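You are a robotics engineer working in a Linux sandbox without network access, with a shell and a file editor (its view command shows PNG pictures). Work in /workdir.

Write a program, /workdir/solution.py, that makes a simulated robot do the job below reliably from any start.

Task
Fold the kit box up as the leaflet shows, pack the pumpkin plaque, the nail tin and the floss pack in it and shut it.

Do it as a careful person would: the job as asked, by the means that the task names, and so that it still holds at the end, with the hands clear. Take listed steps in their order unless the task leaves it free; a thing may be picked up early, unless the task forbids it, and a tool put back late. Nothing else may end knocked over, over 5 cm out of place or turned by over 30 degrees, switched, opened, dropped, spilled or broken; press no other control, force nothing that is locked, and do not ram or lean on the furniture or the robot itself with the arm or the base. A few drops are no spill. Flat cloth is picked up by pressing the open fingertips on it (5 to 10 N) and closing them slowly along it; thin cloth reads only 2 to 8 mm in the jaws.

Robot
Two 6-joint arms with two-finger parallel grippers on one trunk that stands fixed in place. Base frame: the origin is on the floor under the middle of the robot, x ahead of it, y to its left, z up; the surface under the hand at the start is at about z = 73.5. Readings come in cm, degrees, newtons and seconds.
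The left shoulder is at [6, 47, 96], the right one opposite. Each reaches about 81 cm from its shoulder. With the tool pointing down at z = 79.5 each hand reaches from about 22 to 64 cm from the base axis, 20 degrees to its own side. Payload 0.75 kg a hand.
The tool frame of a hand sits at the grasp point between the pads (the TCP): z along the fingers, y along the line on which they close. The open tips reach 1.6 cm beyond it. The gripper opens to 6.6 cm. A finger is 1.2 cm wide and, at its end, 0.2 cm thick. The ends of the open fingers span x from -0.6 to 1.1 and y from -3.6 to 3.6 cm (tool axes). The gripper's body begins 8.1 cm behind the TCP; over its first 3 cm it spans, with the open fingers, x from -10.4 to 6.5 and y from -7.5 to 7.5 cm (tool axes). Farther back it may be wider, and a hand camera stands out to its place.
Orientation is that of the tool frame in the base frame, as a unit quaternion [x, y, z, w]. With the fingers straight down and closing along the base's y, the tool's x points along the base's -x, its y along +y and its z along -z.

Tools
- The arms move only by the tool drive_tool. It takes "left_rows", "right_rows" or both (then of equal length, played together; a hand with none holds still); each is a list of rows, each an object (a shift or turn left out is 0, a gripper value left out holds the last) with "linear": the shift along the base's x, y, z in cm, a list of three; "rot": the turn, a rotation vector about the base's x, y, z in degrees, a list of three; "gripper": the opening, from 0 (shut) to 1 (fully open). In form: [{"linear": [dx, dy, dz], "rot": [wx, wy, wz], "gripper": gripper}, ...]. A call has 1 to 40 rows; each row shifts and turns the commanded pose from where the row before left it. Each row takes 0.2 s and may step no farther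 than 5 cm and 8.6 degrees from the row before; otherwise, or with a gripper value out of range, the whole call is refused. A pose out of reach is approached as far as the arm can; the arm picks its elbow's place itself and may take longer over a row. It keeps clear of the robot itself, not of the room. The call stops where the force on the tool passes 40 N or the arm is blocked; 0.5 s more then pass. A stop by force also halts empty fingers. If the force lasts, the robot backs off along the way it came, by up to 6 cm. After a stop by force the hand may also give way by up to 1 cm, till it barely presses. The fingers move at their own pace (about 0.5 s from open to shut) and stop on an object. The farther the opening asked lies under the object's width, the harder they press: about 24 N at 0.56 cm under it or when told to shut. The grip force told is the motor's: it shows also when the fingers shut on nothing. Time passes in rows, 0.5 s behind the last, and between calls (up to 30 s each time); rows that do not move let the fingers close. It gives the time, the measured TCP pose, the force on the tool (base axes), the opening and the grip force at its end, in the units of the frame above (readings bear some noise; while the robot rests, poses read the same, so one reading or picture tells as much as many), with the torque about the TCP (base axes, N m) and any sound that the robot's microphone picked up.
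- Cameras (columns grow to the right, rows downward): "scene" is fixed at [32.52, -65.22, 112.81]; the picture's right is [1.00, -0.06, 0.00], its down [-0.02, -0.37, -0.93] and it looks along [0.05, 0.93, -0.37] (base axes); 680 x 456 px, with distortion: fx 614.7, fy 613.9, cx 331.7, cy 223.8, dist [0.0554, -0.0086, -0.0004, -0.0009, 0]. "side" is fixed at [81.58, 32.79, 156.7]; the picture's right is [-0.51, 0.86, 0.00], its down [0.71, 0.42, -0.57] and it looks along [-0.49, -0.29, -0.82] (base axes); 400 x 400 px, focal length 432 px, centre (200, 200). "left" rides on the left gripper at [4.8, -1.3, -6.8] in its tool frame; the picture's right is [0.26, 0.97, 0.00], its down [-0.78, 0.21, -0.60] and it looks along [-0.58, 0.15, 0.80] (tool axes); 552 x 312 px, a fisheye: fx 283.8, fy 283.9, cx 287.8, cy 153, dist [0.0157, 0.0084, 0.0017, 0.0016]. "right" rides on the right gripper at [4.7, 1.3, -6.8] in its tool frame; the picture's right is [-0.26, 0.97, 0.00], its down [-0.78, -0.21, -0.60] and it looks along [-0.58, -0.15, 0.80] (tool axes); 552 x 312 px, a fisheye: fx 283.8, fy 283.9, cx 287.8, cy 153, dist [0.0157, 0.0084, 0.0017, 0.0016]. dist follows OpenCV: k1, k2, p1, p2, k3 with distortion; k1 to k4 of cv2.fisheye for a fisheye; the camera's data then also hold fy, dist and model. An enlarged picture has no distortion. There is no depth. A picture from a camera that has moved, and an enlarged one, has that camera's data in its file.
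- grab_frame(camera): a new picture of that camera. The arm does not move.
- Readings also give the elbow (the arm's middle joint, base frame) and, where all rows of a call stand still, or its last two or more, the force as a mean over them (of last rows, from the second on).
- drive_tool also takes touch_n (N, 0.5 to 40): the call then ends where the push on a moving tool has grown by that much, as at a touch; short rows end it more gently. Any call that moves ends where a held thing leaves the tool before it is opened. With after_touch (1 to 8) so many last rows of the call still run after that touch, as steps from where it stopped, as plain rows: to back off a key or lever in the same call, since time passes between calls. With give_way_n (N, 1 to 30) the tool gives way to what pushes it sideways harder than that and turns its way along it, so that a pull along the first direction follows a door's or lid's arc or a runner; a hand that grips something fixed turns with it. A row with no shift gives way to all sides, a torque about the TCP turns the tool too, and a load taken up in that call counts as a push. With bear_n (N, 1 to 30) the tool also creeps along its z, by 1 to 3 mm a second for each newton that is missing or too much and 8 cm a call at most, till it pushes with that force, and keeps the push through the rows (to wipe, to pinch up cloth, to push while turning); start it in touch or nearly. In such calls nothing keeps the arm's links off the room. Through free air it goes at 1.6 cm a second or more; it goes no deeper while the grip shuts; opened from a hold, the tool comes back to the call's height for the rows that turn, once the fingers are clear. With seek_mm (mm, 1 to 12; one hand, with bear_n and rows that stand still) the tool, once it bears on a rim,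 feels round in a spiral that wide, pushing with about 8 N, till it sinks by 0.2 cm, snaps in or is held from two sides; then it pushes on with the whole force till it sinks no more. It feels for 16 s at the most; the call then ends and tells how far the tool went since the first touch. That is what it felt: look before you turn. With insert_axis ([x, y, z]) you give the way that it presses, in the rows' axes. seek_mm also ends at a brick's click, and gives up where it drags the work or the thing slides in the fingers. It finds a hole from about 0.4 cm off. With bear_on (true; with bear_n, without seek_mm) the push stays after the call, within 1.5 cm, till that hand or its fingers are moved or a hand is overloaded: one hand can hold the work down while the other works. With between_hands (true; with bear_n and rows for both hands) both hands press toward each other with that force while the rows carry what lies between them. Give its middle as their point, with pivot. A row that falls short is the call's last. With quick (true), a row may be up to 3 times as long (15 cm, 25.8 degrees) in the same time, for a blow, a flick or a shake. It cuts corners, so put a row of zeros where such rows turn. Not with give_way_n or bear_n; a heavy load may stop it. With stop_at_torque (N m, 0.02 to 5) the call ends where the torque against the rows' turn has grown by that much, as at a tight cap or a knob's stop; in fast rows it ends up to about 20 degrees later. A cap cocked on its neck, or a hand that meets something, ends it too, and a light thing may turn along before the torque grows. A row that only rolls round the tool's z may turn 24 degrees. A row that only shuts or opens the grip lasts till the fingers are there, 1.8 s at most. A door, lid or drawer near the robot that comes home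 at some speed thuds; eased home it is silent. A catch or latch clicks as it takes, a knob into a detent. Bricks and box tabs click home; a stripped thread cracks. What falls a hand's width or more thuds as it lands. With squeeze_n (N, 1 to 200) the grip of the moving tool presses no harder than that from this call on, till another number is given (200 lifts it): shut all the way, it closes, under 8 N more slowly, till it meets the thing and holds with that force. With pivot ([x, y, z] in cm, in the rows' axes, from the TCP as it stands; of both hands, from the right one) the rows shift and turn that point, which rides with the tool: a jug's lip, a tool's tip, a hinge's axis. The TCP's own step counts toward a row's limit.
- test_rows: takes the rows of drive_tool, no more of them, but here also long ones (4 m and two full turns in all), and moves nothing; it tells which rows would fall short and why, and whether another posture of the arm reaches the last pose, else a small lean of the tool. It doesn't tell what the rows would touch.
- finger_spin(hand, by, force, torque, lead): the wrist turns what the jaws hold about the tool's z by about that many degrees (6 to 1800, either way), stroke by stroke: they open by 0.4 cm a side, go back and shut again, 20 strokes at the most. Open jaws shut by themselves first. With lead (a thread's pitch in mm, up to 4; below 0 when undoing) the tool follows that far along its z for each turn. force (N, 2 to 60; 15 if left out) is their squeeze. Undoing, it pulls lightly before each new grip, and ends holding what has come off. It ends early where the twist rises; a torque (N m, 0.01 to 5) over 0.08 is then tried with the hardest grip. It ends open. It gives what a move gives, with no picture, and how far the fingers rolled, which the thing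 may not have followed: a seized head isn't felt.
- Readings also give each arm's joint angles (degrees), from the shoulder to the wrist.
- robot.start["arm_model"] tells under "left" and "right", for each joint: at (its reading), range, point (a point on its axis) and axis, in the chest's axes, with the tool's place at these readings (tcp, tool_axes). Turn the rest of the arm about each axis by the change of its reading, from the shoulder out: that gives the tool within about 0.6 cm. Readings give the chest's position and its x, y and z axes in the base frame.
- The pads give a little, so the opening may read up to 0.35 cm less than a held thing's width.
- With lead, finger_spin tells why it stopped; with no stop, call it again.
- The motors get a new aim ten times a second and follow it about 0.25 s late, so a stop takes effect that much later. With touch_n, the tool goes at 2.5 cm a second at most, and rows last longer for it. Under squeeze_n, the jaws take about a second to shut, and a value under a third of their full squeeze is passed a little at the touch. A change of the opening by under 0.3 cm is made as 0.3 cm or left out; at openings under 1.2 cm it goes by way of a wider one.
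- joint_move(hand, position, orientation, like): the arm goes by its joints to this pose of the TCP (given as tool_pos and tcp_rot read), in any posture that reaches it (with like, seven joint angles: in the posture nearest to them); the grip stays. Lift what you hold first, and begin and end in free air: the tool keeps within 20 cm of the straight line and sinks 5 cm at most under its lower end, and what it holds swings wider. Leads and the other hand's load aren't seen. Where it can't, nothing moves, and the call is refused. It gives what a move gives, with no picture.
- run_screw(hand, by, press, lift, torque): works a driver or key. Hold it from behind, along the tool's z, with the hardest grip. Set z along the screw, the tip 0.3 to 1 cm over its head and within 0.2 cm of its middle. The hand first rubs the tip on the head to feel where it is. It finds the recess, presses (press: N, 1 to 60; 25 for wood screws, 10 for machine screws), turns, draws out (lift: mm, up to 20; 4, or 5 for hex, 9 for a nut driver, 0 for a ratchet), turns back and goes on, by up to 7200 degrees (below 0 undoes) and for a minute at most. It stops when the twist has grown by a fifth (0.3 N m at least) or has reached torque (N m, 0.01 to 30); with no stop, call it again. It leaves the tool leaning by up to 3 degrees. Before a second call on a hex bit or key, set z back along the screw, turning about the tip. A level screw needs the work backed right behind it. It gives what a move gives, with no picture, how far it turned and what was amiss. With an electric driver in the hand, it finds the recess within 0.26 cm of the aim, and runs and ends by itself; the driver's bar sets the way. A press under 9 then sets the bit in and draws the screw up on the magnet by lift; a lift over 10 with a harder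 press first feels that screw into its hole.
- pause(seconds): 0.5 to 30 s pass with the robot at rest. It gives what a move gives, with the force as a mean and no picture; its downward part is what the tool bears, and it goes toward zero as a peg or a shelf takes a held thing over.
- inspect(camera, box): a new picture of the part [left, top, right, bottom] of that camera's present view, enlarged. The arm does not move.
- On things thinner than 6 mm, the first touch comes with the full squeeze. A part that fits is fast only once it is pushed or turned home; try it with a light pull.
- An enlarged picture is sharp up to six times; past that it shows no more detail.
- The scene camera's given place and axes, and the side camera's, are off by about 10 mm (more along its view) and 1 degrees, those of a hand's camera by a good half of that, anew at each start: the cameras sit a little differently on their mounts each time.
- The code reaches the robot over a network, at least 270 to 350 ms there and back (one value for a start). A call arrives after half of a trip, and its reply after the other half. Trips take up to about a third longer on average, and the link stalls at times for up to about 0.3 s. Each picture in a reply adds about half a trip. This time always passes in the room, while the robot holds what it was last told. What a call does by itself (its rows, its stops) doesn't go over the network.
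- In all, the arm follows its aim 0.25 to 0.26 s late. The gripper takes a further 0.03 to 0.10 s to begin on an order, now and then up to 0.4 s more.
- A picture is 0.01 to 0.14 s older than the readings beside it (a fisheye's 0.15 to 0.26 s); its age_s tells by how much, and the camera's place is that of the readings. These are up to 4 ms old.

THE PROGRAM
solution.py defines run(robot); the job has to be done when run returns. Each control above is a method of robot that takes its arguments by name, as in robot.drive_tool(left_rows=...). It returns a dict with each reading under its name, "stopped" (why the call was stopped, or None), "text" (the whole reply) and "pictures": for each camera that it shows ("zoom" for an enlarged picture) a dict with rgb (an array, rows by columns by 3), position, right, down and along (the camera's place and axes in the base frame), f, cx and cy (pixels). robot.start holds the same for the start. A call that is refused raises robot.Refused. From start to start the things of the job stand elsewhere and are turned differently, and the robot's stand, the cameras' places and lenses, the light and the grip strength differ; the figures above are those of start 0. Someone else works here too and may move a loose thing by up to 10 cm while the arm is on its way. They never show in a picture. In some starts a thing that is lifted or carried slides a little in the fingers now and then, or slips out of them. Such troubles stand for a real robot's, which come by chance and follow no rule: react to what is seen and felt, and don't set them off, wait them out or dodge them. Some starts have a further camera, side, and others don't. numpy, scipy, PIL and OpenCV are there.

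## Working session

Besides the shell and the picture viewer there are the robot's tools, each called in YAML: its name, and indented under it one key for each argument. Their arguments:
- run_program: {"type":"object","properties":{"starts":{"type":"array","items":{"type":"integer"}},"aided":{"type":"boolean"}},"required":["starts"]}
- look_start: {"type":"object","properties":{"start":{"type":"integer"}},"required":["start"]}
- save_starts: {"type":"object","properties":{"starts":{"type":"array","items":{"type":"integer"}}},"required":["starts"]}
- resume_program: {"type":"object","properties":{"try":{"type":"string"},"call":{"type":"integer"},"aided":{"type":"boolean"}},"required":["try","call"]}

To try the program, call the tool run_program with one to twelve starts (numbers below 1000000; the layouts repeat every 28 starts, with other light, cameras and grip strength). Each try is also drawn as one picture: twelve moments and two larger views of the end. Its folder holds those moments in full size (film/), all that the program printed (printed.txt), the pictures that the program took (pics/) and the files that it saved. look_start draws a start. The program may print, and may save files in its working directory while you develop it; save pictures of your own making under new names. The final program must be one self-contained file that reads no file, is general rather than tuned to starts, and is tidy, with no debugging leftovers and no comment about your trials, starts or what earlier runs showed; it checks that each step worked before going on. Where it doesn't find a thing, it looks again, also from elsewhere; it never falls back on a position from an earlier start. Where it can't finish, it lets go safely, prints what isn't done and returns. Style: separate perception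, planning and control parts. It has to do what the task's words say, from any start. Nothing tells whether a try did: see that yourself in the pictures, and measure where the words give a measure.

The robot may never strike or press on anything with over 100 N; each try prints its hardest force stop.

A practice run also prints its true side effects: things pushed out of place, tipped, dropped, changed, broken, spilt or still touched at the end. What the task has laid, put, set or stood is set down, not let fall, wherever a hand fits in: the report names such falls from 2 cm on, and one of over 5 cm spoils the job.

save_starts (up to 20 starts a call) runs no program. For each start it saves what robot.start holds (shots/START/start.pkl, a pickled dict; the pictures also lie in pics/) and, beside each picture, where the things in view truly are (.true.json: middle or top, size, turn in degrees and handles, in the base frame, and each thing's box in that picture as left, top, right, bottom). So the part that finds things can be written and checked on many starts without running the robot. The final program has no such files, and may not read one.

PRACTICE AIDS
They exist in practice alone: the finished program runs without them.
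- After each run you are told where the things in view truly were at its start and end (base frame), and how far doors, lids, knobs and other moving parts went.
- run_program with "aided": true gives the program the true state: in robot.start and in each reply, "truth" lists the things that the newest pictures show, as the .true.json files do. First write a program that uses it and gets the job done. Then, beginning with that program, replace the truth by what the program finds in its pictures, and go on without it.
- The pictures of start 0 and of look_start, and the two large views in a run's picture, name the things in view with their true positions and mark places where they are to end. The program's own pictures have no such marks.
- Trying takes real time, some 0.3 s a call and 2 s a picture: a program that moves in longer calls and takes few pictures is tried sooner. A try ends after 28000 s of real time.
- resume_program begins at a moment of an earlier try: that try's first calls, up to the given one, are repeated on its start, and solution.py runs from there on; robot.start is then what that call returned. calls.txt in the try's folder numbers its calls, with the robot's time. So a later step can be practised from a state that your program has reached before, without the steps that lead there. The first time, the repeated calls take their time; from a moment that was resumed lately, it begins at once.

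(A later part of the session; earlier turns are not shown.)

```bash
cd /workdir && ls && ls tools notes
```

```text
notes
pics
runs
shots
solution.py
start0
tools
notes:

tools:
an1.py
an2.py
cam.py
e.py
e0.py
mont.py
x0.py
x1.py
x2.py
```

```bash
cd /workdir && cat tools/x2.py && cat tools/e0.py && cat tools/e.py
```

```text
import numpy as np, pickle, cv2, builtins
from scipy.spatial.transform import Rotation as Rot
np.set_printoptions(precision=2,suppress=True,linewidth=200)
def print(*a):
    with open('log.txt','a') as f: builtins.print(*a,file=f)
DOWN=np.diag([-1.,1,-1]); UP=np.array([0,0,1.])
def rz(a):
    c,s=np.cos(np.radians(a)),np.sin(np.radians(a)); return np.array([[c,-s,0],[s,c,0],[0,0,1]])
def ry(a):
    c,s=np.cos(np.radians(a)),np.sin(np.radians(a)); return np.array([[c,0,s],[0,1,0],[-s,0,c]])
def ori(yaw=0,tilt=0,az=0): return rz(az)@ry(-tilt)@rz(yaw-az)@DOWN
def ik(h,tip,R):
    s=1 if h=='right' else -1
    w=np.asarray(tip,float)-R[:,2]*21.6-[6,-47*s,96]
    az=np.degrees(np.arctan2(w[1],w[0])); r=np.hypot(w[0],w[1]); d=np.linalg.norm(w)
    if d>60.55: return None
    a=np.degrees(np.arccos((30.59**2+d*d-900)/(2*30.59*d))); b=np.degrees(np.arccos((900+d*d-30.59**2)/(60*d)))
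    e=np.degrees(np.arctan2(r,w[2])); q2=e-a-11.23; fore=e+b
    M=(rz(az)@ry(fore)).T@R
    q6=np.degrees(np.arccos(M[2,2])); q5=np.degrees(np.arctan2(M[1,2],M[0,2])); q7=np.degrees(np.arctan2(M[2,1],-M[2,0]))
    return np.array([s*az,q2,fore-q2,s*q5,q6,s*q7])
def fk(h,q):
    s=1 if h=='right' else -1
    A=rz(s*q[0]); R=A@ry(q[1]+q[2])@rz(s*q[3])@ry(q[4])@rz(s*q[5])
    return np.array([6,-47*s,96])+A@(ry(q[1]+11.23)@UP*30.59+ry(q[1]+q[2])@UP*30)+R[:,2]*21.6,R
HALF=np.array([0.02,0.75,0.38,0.1,0.2,0.1])
def sag(q):
    r=30.59*np.sin(np.radians(q[1]+11.23))+30*np.sin(np.radians(q[1]+q[2]))
    return np.array([0,0.0245*r,0.42*np.sin(np.radians(q[1]+q[2])),0,0.08,0])

KJ=np.array([0.75,5,4,1.0,2,0.5])
def torques(h,q,point,F):
    s=1 if h=='right' else -1
    A=rz(s*q[0]); sh=np.array([6,-47*s,96]); el=sh+A@ry(q[1]+11.23)@UP*30.59; Bm=A@ry(q[1]+q[2]); wr=el+Bm@UP*30
    C=Bm@rz(s*q[3]); ax=[s*UP,A[:,1],A[:,1],s*Bm[:,2],C[:,1],s*(C@ry(q[4]))[:,2]]
    return np.array([a@np.cross((point-o)/100,F) for a,o in zip(ax,[sh,sh,el,wr,wr,wr])])
class Bot:
    def __init__(s,robot):
        s.r=robot; s.last=robot.start; s.cmd={}; s.des={}; s.q={}; s.sg={}; s.bias={}; s.F={}; s.at={}; s.tau={}
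        for h in('left','right'):
            tip,R=s.pose(h); p=tip-R[:,2]*1.6+[0,0,1.5]
            s.last=robot.joint_move(hand=h,position=p.tolist(),orientation=Rot.from_matrix(R).as_quat().tolist())
            s.cmd[h]=(p,R); s.des[h]=s.pose(h); s.q[h]=ik(h,*s.des[h]); s.sg[h]=np.zeros(6); s.bias[h]=np.zeros(6)
            s.F[h]=np.zeros(3); s.at[h]=np.zeros(3); s.tau[h]=np.zeros(6)
    def pose(s,h):
        R=Rot.from_quat(s.last[h+'_tcp_rot']).as_matrix(); return np.array(s.last[h+'_tool_pos'],float)+1.6*R[:,2],R
    def tip(s,h): return s.pose(h)[0]
    def width(s,h): return s.last[h+'_grip_width']
    def force(s,h): return np.array(s.last.get(h+'_mean force',s.last[h+'_ft_force']))
    def rows(s,h,way,step,turn):
        out=[]
        for w in way:
            t0,R0=s.des[h]; tip,R1=np.array(w[0],float),w[1]; g=w[2] if len(w)>2 else None
            F0=s.F[h]; F1=np.array(w[3],float) if len(w)>3 else np.zeros(3)
            rv=Rot.from_matrix(R1@R0.T).as_rotvec()
            n=max(1,int(np.ceil(max(np.linalg.norm(tip-t0)/step,np.degrees(np.linalg.norm(rv))/turn,np.linalg.norm(F1-F0)/8)-1e-6)))
            for i in range(1,n+1):
                t,Rd=s.des[h]=(t0+(tip-t0)*i/n,Rot.from_rotvec(rv*i/n).as_matrix()@R0); s.F[h]=F0+(F1-F0)*i/n
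                q=ik(h,t,Rd); assert q is not None,('reach',h,t)
                tau=torques(h,q,t+Rd@s.at[h],s.F[h])/KJ
                s.sg[h]=np.clip(s.sg[h]+(q-s.q[h]+0.3*(tau-s.tau[h]))/0.06,-1,1); s.q[h]=q; s.tau[h]=tau
                tn,Rn=fk(h,q-sag(q)+HALF*s.sg[h]-s.bias[h]+tau); pn=tn-1.6*Rn[:,2]; p,R=s.cmd[h]
                row={'linear':(pn-p).tolist(),'rot':np.degrees(Rot.from_matrix(Rn@R.T).as_rotvec()).tolist()}
                if g is not None: row['gripper']=float(np.clip(g,0,1))
                out.append(row); s.cmd[h]=(pn,Rn)
        return out
    def go(s,left=None,right=None,step=2.5,turn=6,hold=0,**kw):
        rr={h:s.rows(h,w,step,turn) for h,w in(('left',left),('right',right)) if w}
        n=max(len(v) for v in rr.values())+hold
        for v in rr.values(): v+=[{'linear':[0,0,0]}]*(n-len(v))
        for i in range(0,n,40):
            s.last=s.r.drive_tool(**{h+'_rows':v[i:i+40] for h,v in rr.items()},**kw)
            for k in s.last:
                if 'out of reach' in k: print('!!',k[:20],s.last[k][:150])
            if s.last['stopped']:
                print('STOP',s.last['stopped'][:90])
                for h in rr:
                    t,R=s.des[h]=s.pose(h); s.cmd[h]=(t-1.6*R[:,2],R); s.q[h]=ik(h,t,R); s.F[h]=np.zeros(3); s.tau[h]=np.zeros(6)
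                break
        return s.last
    def learn(s,h):
        t,R=s.pose(h); q=ik(h,t,R); tn,Rn=fk(h,q-sag(q)+HALF*s.sg[h]); s.cmd[h]=(tn-1.6*Rn[:,2],Rn)
    def show(s,h,tag=''):
        p,R=s.pose(h)
        print(tag,h[0],'des',s.des[h][0],'err',p-s.des[h][0],'drot',np.degrees(Rot.from_matrix(R@s.des[h][1].T).as_rotvec()).round(1),'F',s.force(h).round(1),s.parts())
    def truth(s,name):
        for t in s.last.get('truth',[]):
            if t['name']==name: return t
    def parts(s):
        o=''
        for t in s.last.get('truth',[]):
            if t['name']=='kit box': o=f"box {t['centre'][0]},{t['centre'][1]},{t['centre'][2]} {t['yaw']:.0f} t{t['tilt']}"+o
            elif abs(t.get('now',0))>0.5: o+=' '+''.join(w[0] for w in t['name'][8:].split())+f"={t['now']:.1f}"
        return o
class Exp:
    def __init__(s,robot):
        s.b=Bot(robot); s.r=robot; s.h='left'; s.O=0.7; s.sync(); s.corr=np.zeros(3); s.z=0.24; s.p=0; s.psi=0
    def sync(s):
        t=s.b.truth('kit box'); s.yaw=t['yaw']; s.c=np.r_[t['centre'][:2],73.5]
    def W(s,x,z,phi,w=6.6,g=None,N=0,side=1):
        R=rz(s.yaw)@ry(phi)@rz(s.psi)@Rot.from_euler('x',s.p,degrees=True).as_matrix()@ori(-90); at=s.b.at[s.h]=np.array([-0.55*np.sign(s.p),side*w/2+s.O,0])
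        return (s.c+rz(s.yaw)@np.array([x,0,z])-R@at,R,g,np.array([0,0,-N])+(s.corr if N else 0))
    def go(s,*way,**kw):
        s.b.go(left=list(way),**kw)
    def bear(s,x,phi,N,w=6.6,g=None,tries=1,**kw):
        for i in range(tries):
            s.go(s.W(x,s.z,phi,w,g,N),**kw); e=s.b.force(s.h)-[0,0,N]; s.corr=np.clip(s.corr+e*[0.4,0.4,0.6],-12,12)
            if abs(e[2])<2.5: break
    def st(s,tag):
        b=s.b; F=b.force('left'); T=np.array(b.last['left_ft_torque']); p,R=b.pose('left'); Q=rz(-s.yaw)
        Fb=Q@F; Tb=Q@T
        inner=Q@(p+R@[-0.55*np.sign(s.p),b.last['left_grip_width']/2+s.O,0]-s.c)
        ph=np.degrees(np.arcsin(-R[2,1])); r=(inner-Q@(p-1.6*R[:,2]-s.c))/100
        s.M=r[2]*Fb[0]-r[0]*Fb[2]-Tb[1]
        print(tag,'in',inner[[0,2]],'phi %.1f'%ph,'F',Fb.round(0),'M %.2f'%s.M,'w',b.last['left_grip_width'],b.last['left_grip_force'],b.parts())
        return Fb,Tb,inner
    def level(s,X,N):
        s.go(s.W(X,1.5,2,g=1),hold=1); s.b.learn('left')
        for z in np.arange(0.7,-1,-0.2):
            s.go(s.W(X,z,2),hold=1)
            if s.b.force('left')[2]>3.5: break
        s.z=s.st('contact')[2][2]-0.03; s.corr*=0; s.bear(X,2,N*0.6)
        phi=1
        while phi>-9:
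            phi-=0.7; s.bear(X,phi,N*0.7,hold=1)
            if (rz(-s.yaw)@s.b.last['left_ft_torque'])[1]>0: break
        s.st('touch'); return phi+0.5
    def scoop(s,X,top=24,N=22,F=15):
        b=s.b; s.p,s.psi=14,12
        s.go(s.W(X,2.5,2)); p0=s.level(X,N)+0.2
        s.bear(X,p0,N,6.2,tries=2)
        s.go(s.W(X,s.z,p0,6.2,5.0/6.6,N),hold=5,squeeze_n=4)
        for k in range(6):
            p0-=0.3; s.bear(X,p0,N,6.2); s.st('low')
            if s.M<-0.4: break
        s.bear(X,p0+1.2,N,6.2); s.bear(X,p0+1.2,N,6.2,hold=3,squeeze_n=F); s.st('firm')
        for d in np.linspace(0,top,4)[1:]: s.bear(X,p0+d,N,6.1,turn=2); s.st(d)
        s.release(X,p0+top); s.p=s.psi=0; s.z=0.23; return p0
    def release(s,X,phi):
        w=s.b.width('left'); s.corr*=0
        s.go(s.W(X,s.z,phi,w,None,6)); s.go(s.W(X,s.z,phi,6.6,1,4),hold=1); s.go(s.W(X,1.5,phi)); s.sync()
    def land(s,X,phi,N):
        s.go(s.W(X,1.8,phi),s.W(X,1.2,phi),hold=1); s.b.learn('left'); s.go(s.W(X,s.z,phi)); s.corr*=0; s.bear(X,phi,N*0.6); s.bear(X,phi,N); s.st('land')
def run(robot):
    e=Exp(robot); b=e.b
    b.go(left=[e.W(3,12,3,g=1)],right=[([35,-30,100],ori())])
    p0=e.scoop(-6.5)
    X=-6.3; N=20; e.land(X,0,N)
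    e.bear(X,0,N,5.9,3.5/6.6,hold=4,squeeze_n=12); e.st('squeeze')
    for d in(10,20,30,38,45): e.bear(X,d,N,b.width('left'),turn=2.5); e.st(d)
    e.release(X,45)
    X=-6.9; p0=2; N=14; e.land(X,p0,N)
    for w in(5,4.2,3.4,2.6,1.8,1.0):
        e.bear(X,p0,N,w,w/6.6,hold=1,squeeze_n=200); e.st('close')
    for top,wait in((0,0),(0,15),(20,0),(40,0),(40,0),(40,15),(50,0)):
        e.bear(X,p0,N,0.8,0,hold=3)
        for a in np.arange(10,top+1,10): e.bear(X,a,N,0.8,0,turn=4)
        e.st('top')
        if wait: b.last=robot.pause(seconds=wait); e.st('waited')
        e.corr*=0; e.bear(X,p0,8,0.8,0,turn=4); e.corr*=0
        e.bear(X,p0,8,5.0,5.0/6.6,step=0.7,hold=2); e.st('open')
```

View /workdir/start0/pics/000_scene.png

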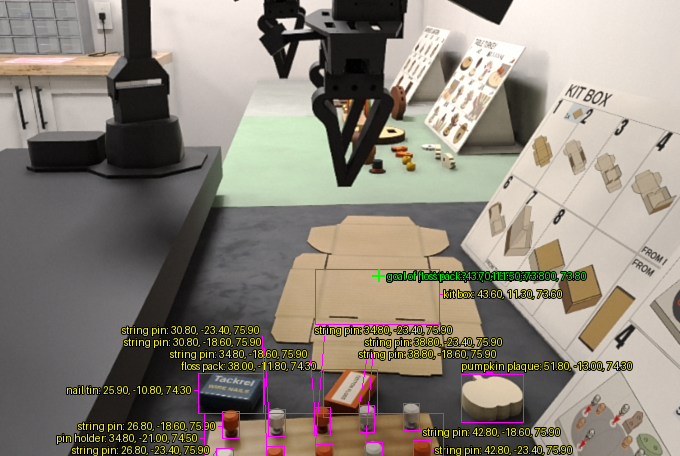

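View /workdir/start0/pics/000_left.png

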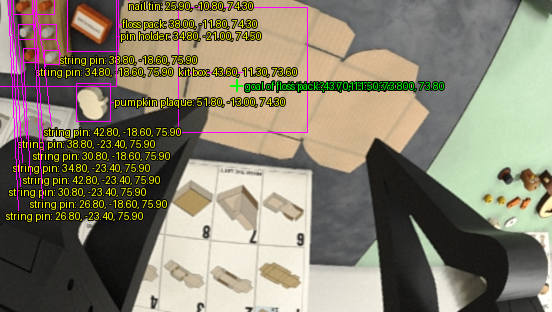

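```bash
cd /workdir && ls runs runs/004_start0/pics runs/005_start0/pics pics | head -120; cat shots/0/pics/*scene*.true.json | head -c 5000
```

```text
pics:
g.png
leaf.png
m.png
m_left0.png
m_left1.png
m_right0.png
m_right1.png
m_scene0.png
m_scene1.png
rect.png

runs:
003_start12
004_start0
005_start0
006_start12
007_start0
008_start0
009_start0
010_start0
011_start12
011_start16
011_start21
012_start0
013_start0
014_start0
015_start0
016_start0
017_start0
018_start0
019_start0
020_start0
021_start0
022_start0
023_start0
024_start0
025_start0
026_start0
027_start0
028_start0
029_start0

runs/004_start0/pics:
000_left.json
000_left.png
000_right.json
000_right.png
000_scene.json
000_scene.png
000_side.json
000_side.png
001_side.json
001_side.png
002_zoom.json
002_zoom.png
003_zoom.json
003_zoom.png
004_zoom.json
004_zoom.png
005_zoom.json
005_zoom.png
006_zoom.json
006_zoom.png
007_zoom.json
007_zoom.png
008_zoom.json
008_zoom.png
009_zoom.json
009_zoom.png
010_zoom.json
010_zoom.png
011_zoom.json
011_zoom.png
013_zoom.json
013_zoom.png
016_left.json
016_left.png
017_right.json
017_right.png
018_zoom.json
018_zoom.png

runs/005_start0/pics:
000_left.json
000_left.png
000_right.json
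000_right.png
000_scene.json
000_scene.png
000_side.json
000_side.png
003_zoom.json
003_zoom.png
004_right.json
004_right.png
007_zoom.json
007_zoom.png
008_right.json
008_right.png
010_zoom.json
010_zoom.png
011_right.json
011_right.png
014_zoom.json
014_zoom.png
015_right.json
015_right.png
017_zoom.json
017_zoom.png
041_left.json
041_left.png
{"time_s": 0.0, "things": [{"name": "kit box", "centre": [43.6, 11.3, 73.6], "size": [15.3, 15.3, 0.3], "yaw": -8.0, "tilt": 0, "foot_top_z": [73.5, 73.8], "box": [315, 269, 439, 324]}, {"name": "pumpkin plaque", "centre": [51.8, -13.0, 74.3], "size": [5.7, 5.3, 1.6], "yaw": 15.0, "tilt": 0, "foot_top_z": [73.5, 75.1], "box": [461, 374, 523, 422]}, {"name": "kit box inside", "top": [43.7, 11.5, 73.8], "size": [12.6, 11.6], "yaw": -8.0}, {"name": "nail tin", "centre": [25.9, -10.8, 74.3], "size": [5.6, 3.8, 1.6], "yaw": -17.0, "tilt": 0, "foot_top_z": [73.5, 75.1], "box": [198, 373, 263, 413]}, {"name": "floss pack", "centre": [38.0, -11.8, 74.3], "size": [5.8, 3.4, 1.6], "yaw": -117.0, "tilt": 0, "foot_top_z": [73.5, 75.1], "box": [323, 369, 377, 417]}, {"name": "string pin", "centre": [38.8, -18.6, 75.9], "size": [1.4, 1.4, 3.3], "yaw": -90.0, "tilt": 0, "foot_top_z": [74.3, 77.6], "box": [359, 405, 374, 432]}, {"name": "string pin", "centre": [34.8, -18.6, 75.9], "size": [1.4, 1.4, 3.3], "yaw": -90.0, "tilt": 0, "foot_top_z": [74.3, 77.6], "box": [314, 407, 330, 435]}, {"name": "string pin", "centre": [42.8, -18.6, 75.9], "size": [1.4, 1.4, 3.3], "yaw": -90.0, "tilt": 0, "foot_top_z": [74.3, 77.6], "box": [403, 403, 419, 430]}, {"name": "string pin", "centre": [38.8, -23.4, 75.9], "size": [1.4, 1.4, 3.3], "yaw": -90.0, "tilt": 0, "foot_top_z": [74.3, 77.6], "box": [365, 442, 382, 458]}, {"name": "string pin", "centre": [30.8, -18.6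, 75.9], "size": [1.4, 1.4, 3.3], "yaw": -90.0, "tilt": 0, "foot_top_z": [74.3, 77.6], "box": [268, 409, 285, 436]}, {"name": "string pin", "centre": [34.8, -23.4, 75.9], "size": [1.4, 1.4, 3.3], "yaw": -90.0, "tilt": 0, "foot_top_z": [74.3, 77.6], "box": [315, 444, 333, 458]}, {"name": "string pin", "centre": [42.8, -23.4, 75.9], "size": [1.4, 1.4, 3.3], "yaw": -90.0, "tilt": 0, "foot_top_z": [74.3, 77.6], "box": [413, 440, 431, 458]}, {"name": "string pin", "centre": [30.8, -23.4, 75.9], "size": [1.4, 1.4, 3.3], "yaw": -90.0, "tilt": 0, "foot_top_z": [74.3, 77.6], "box": [266, 446, 284, 458]}, {"name": "string pin", "centre": [26.8, -18.6, 75.9], "size": [1.4, 1.4, 3.3], "yaw": -90.0, "tilt": 0, "foot_top_z": [74.3, 77.6], "box": [222, 411, 239, 438]}, {"name": "pin holder", "centre": [34.8, -21.0, 74.5], "size": [8.4, 20.0, 2.0], "yaw": -90.0, "tilt": 0, "foot_top_z": [73.5, 75.5], "box": [204, 413, 443, 458]}, {"name": "string pin", "centre": [26.8, -23.4, 75.9], "size": [1.4, 1.4, 3.3], "yaw": -90.0, "tilt": 0, "foot_top_z": [74.3, 77.6], "box": [216, 448, 233, 458]}]}
```

View /workdir/pics/leaf.png

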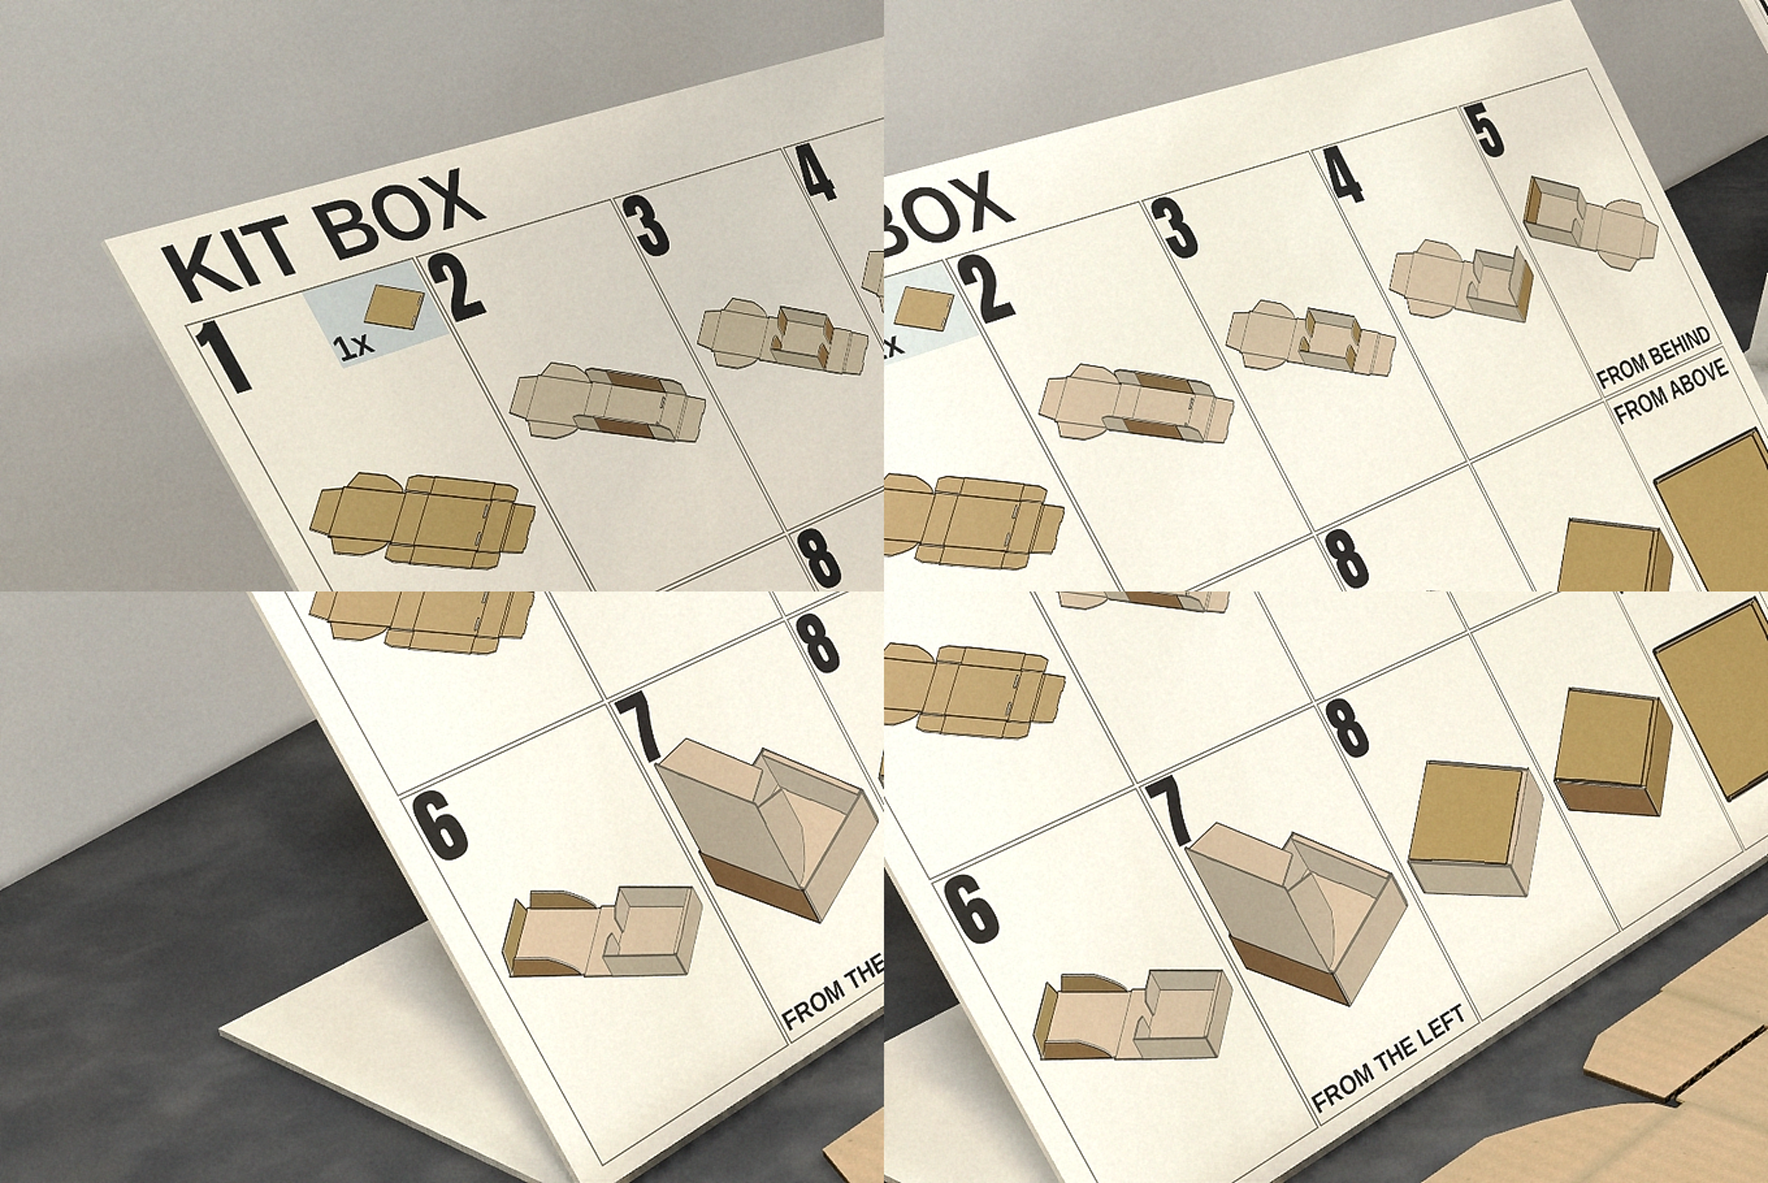

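View /workdir/pics/rect.png

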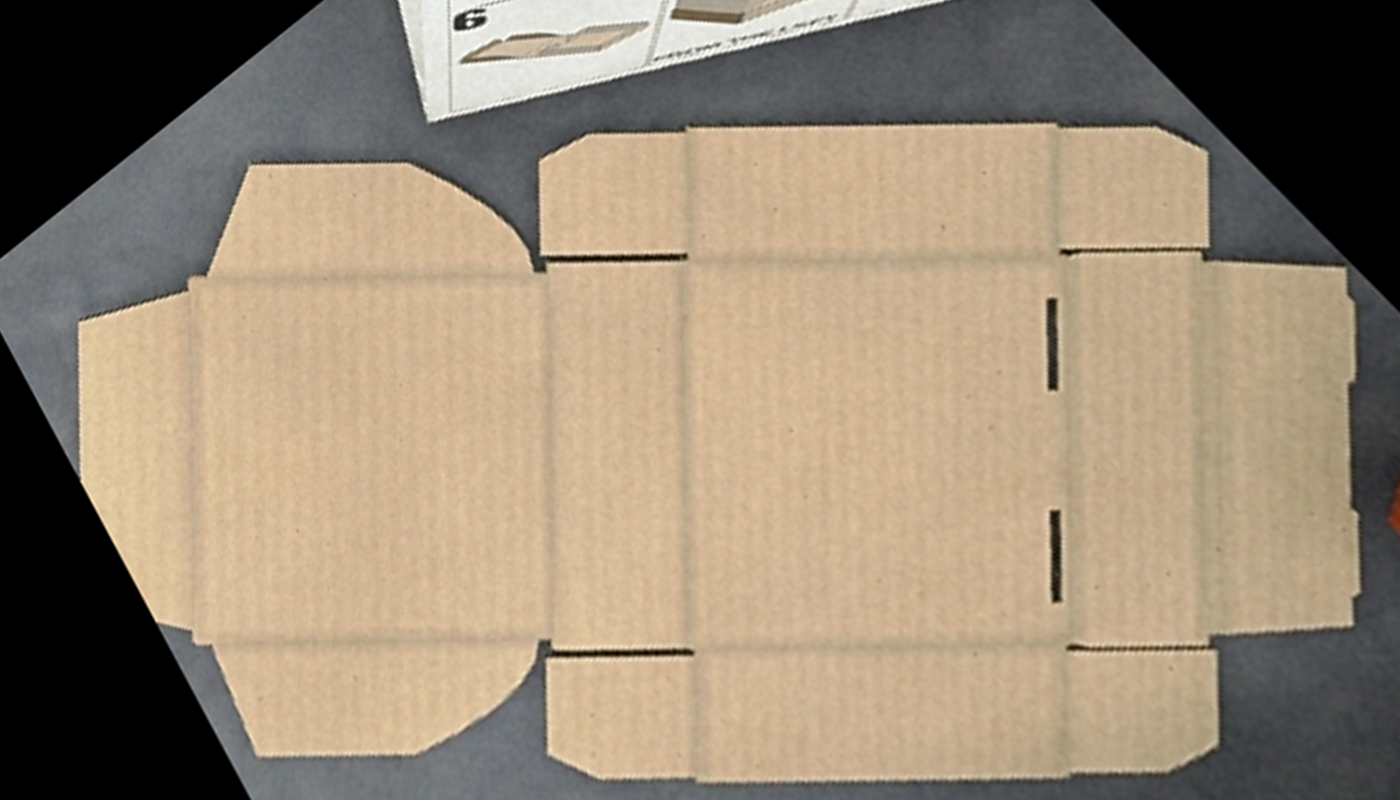

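```bash
cd /workdir && cat runs/029_start0/log.txt | cut -c1-150 | head -40; wc -l runs/029_start0/calls.txt; cut -c1-110 runs/029_start0/calls.txt | sed -n 40,70p
```

```text
contact in [-6.57 -0.01] phi 1.9 F [-3.  3.  7.] M -0.10 w 6.59 0.0 box 43.6,11.3,73.6 -8 t0
touch in [-6.57 -0.01] phi -0.1 F [ 3. -2. 12.] M -0.53 w 6.59 0.1 box 43.6,11.3,73.6 -8 t0
low in [-6.6  -0.04] phi 0.2 F [ 6. -3. 12.] M -0.29 w 5.96 5.6 box 43.6,11.3,73.6 -8 t0
low in [-6.59 -0.03] phi -0.3 F [ 1. -2. 19.] M -0.39 w 5.96 5.0 box 43.6,11.3,73.6 -8 t0
low in [-6.63 -0.03] phi -0.4 F [ 2. -2. 20.] M -0.91 w 5.9 4.5 box 43.6,11.3,73.6 -8 t0
firm in [-6.64 -0.04] phi 0.4 F [-2.  1. 19.] M 0.02 w 5.88 13.9 box 43.6,11.3,73.6 -8 t0 ls=0.8
8.0 in [-6.68 -0.02] phi 6.7 F [-2.  1. 25.] M 0.15 w 5.86 12.6 box 43.6,11.3,73.6 -8 t0 ls=7.9
16.0 in [-6.97 -0.04] phi 14.7 F [-2.  0. 23.] M 0.29 w 5.54 9.8 box 43.6,11.3,73.6 -8 t0 ls=16.1
24.0 in [-7.06 -0.01] phi 22.4 F [-2. -0. 23.] M 0.31 w 5.44 7.6 box 43.6,11.3,73.6 -8 t0 ls=24.0
land in [-6.27  0.24] phi -0.2 F [ 1. -1. 22.] M -0.04 w 6.59 0.1 box 44.2,11.2,73.6 -7 t0 ls=6.8
squeeze in [-6.46  0.23] phi 0.1 F [-3.  3. 18.] M -0.06 w 5.88 11.4 box 44.0,11.2,73.6 -7 t0 ls=7.1
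10 in [-6.6   0.22] phi 9.8 F [ 0. -2. 17.] M 0.17 w 5.71 7.3 box 44.0,11.2,73.6 -7 t0 ls=17.8
20 in [-7.14  0.26] phi 20.4 F [-3.  2. 19.] M 0.05 w 5.12 11.8 box 44.0,11.2,73.6 -7 t0 ls=27.8
30 in [-7.17  0.3 ] phi 30.4 F [-5.  4. 23.] M 0.31 w 5.06 10.3 box 44.0,11.2,73.6 -7 t0 ls=38.0
38 in [-7.16  0.34] phi 38.3 F [-5.  2. 22.] M 0.38 w 5.04 11.3 box 44.0,11.2,73.6 -7 t0 ls=46.1
45 in [-7.14  0.37] phi 45.0 F [-2.  2. 21.] M 0.38 w 5.02 11.1 box 44.0,11.2,73.6 -7 t0 ls=52.7
land in [-6.96  0.23] phi 1.9 F [-0.  2. 18.] M 0.01 w 6.59 1.0 box 44.7,11.1,73.7 -7 t0 ls=25.1
STOP stopped in row 2 (left hand): the force on the tool passed its limit at 40 N (the readings
close in [-7.35  0.27] phi 2.2 F [ 1. -0.  2.] M -0.07 w 4.98 0.0 box 44.3,11.1,73.7 -8 t0 ls=24.2
close in [-7.55  0.42] phi 2.6 F [-6.  4. 20.] M -0.04 w 4.35 3.4 box 44.4,11.0,73.6 -8 t0 ls=26.2
close in [-7.41  0.53] phi 2.7 F [-6.  3. 19.] M -0.13 w 4.01 14.2 box 44.8,10.7,73.7 -9 t0 ls=28.1
close in [-7.32  0.68] phi 2.7 F [-7.  5. 19.] M 0.17 w 3.74 24.3 box 45.0,10.4,73.7 -9 t0 ls=29.7
close in [-7.32  0.69] phi 2.9 F [-7.  5. 18.] M 0.17 w 3.74 24.1 box 45.0,10.4,73.6 -9 t0 ls=30.1
close in [-7.31  0.7 ] phi 3.4 F [-8.  5. 19.] M 0.16 w 3.74 23.9 box 45.0,10.4,73.6 -9 t0 ls=30.7
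top in [-7.31  0.67] phi 3.8 F [-8.  4. 19.] M 0.17 w 3.74 24.1 box 45.1,10.4,73.6 -9 t0 ls=31.1
open in [-6.78  0.48] phi 1.7 F [ 4. -2.  0.] M -0.08 w 4.98 0.2 box 45.2,9.6,73.6 -11 t0 ls=22.8
top in [-6.47  1.49] phi 1.0 F [-11.   5.  27.] M 0.34 w 2.42 23.9 box 46.5,8.7,73.6 -10 t0 ls=36.8
waited in [-6.34  1.5 ] phi 0.9 F [-9.  4. 26.] M 0.27 w 2.42 24.1 box 46.6,8.6,73.6 -11 t0 ls=36.7
open in [-6.66  0.6 ] phi 1.6 F [ 4. -3.  1.] M -0.08 w 5.04 0.5 box 45.9,9.0,73.7 -8 t0 ls=18.0
top in [-5.94  1.89] phi 18.1 F [-2.  1. 21.] M 0.49 w 2.54 24.2 box 46.8,7.6,73.6 -10 t0 ls=45.4
open in [-6.54  0.6 ] phi 1.5 F [ 4. -3.  1.] M -0.11 w 5.04 0.6 box 46.0,7.7,73.7 -10 t1 ls=14.2
top in [-8.18  0.42] phi 40.3 F [-4.  2.  6.] M 0.14 w 0.0 16.7 box 46.0,7.2,75.2 -12 t11 ls=11.4 bw=3.5 llw=1.0 l=1.0
open in [-6.65  0.38] phi 1.7 F [ 4. -3. -0.] M -0.15 w 5.04 0.0 box 43.5,7.0,74.9 -16 t9 ls=10.6 bw=2.6 llw=1.1 l=1.1
top in [-8.47  0.38] phi 40.7 F [-4.  3. 13.] M 0.14 w 0.0 18.6 box 46.3,7.4,75.0 -12 t10 ls=10.4 bw=2.8 fw=2.0 llw=1.3 l=1.1
open in [-6.76  0.3 ] phi 1.8 F [ 4. -3. -0.] M -0.15 w 5.0 0.1 box 44.3,7.6,75.0 -14 t10 ls=10.4 bw=2.7 fw=1.4 llw=1.4 l=1.0
top in [-8.51  0.36] phi 40.5 F [-5.  4. 15.] M 0.13 w 0.0 18.8 box 47.1,7.4,74.9 -10 t10 ls=9.5 bw=2.5 fw=1.4 llw=1.5 l=0.9
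waited in [-8.5   0.36] phi 40.6 F [-5.  4. 14.] M 0.13 w 0.0 18.8 box 47.1,7.4,74.9 -10 t10 ls=9.5 bw=2.5 fw=1.4 llw=1.5 l=0.9
open in [-6.57  0.27] phi 1.8 F [ 4. -3. -0.] M -0.09 w 5.06 0.1 box 48.6,8.7,74.9 -4 t10 ls=9.6 bw=2.5 fw=1.3 llw=1.6 l=0.9
89 runs/029_start0/calls.txt
40 59.9 s drive_tool
41 62.7 s drive_tool
42 63.8 s drive_tool
43 65.1 s drive_tool
44 66.2 s drive_tool
45 67.5 s drive_tool
46 69.1 s drive_tool
47 70.9 s drive_tool
48 72.2 s drive_tool
49 73.4 s drive_tool
50 74.7 s drive_tool
51 76.3 s drive_tool
52 77.9 s drive_tool
53 79.7 s drive_tool
54 81.7 s drive_tool
55 97.7 s pause
56 99.1 s drive_tool
57 101.0 s drive_tool
58 102.8 s drive_tool
59 104.0 s drive_tool
60 105.5 s drive_tool
61 107.4 s drive_tool
62 109.2 s drive_tool
63 111.0 s drive_tool
64 112.2 s drive_tool
65 113.8 s drive_tool
66 115.2 s drive_tool
67 116.7 s drive_tool
68 119.5 s drive_tool
69 121.4 s drive_tool
70 123.2 s drive_tool
```

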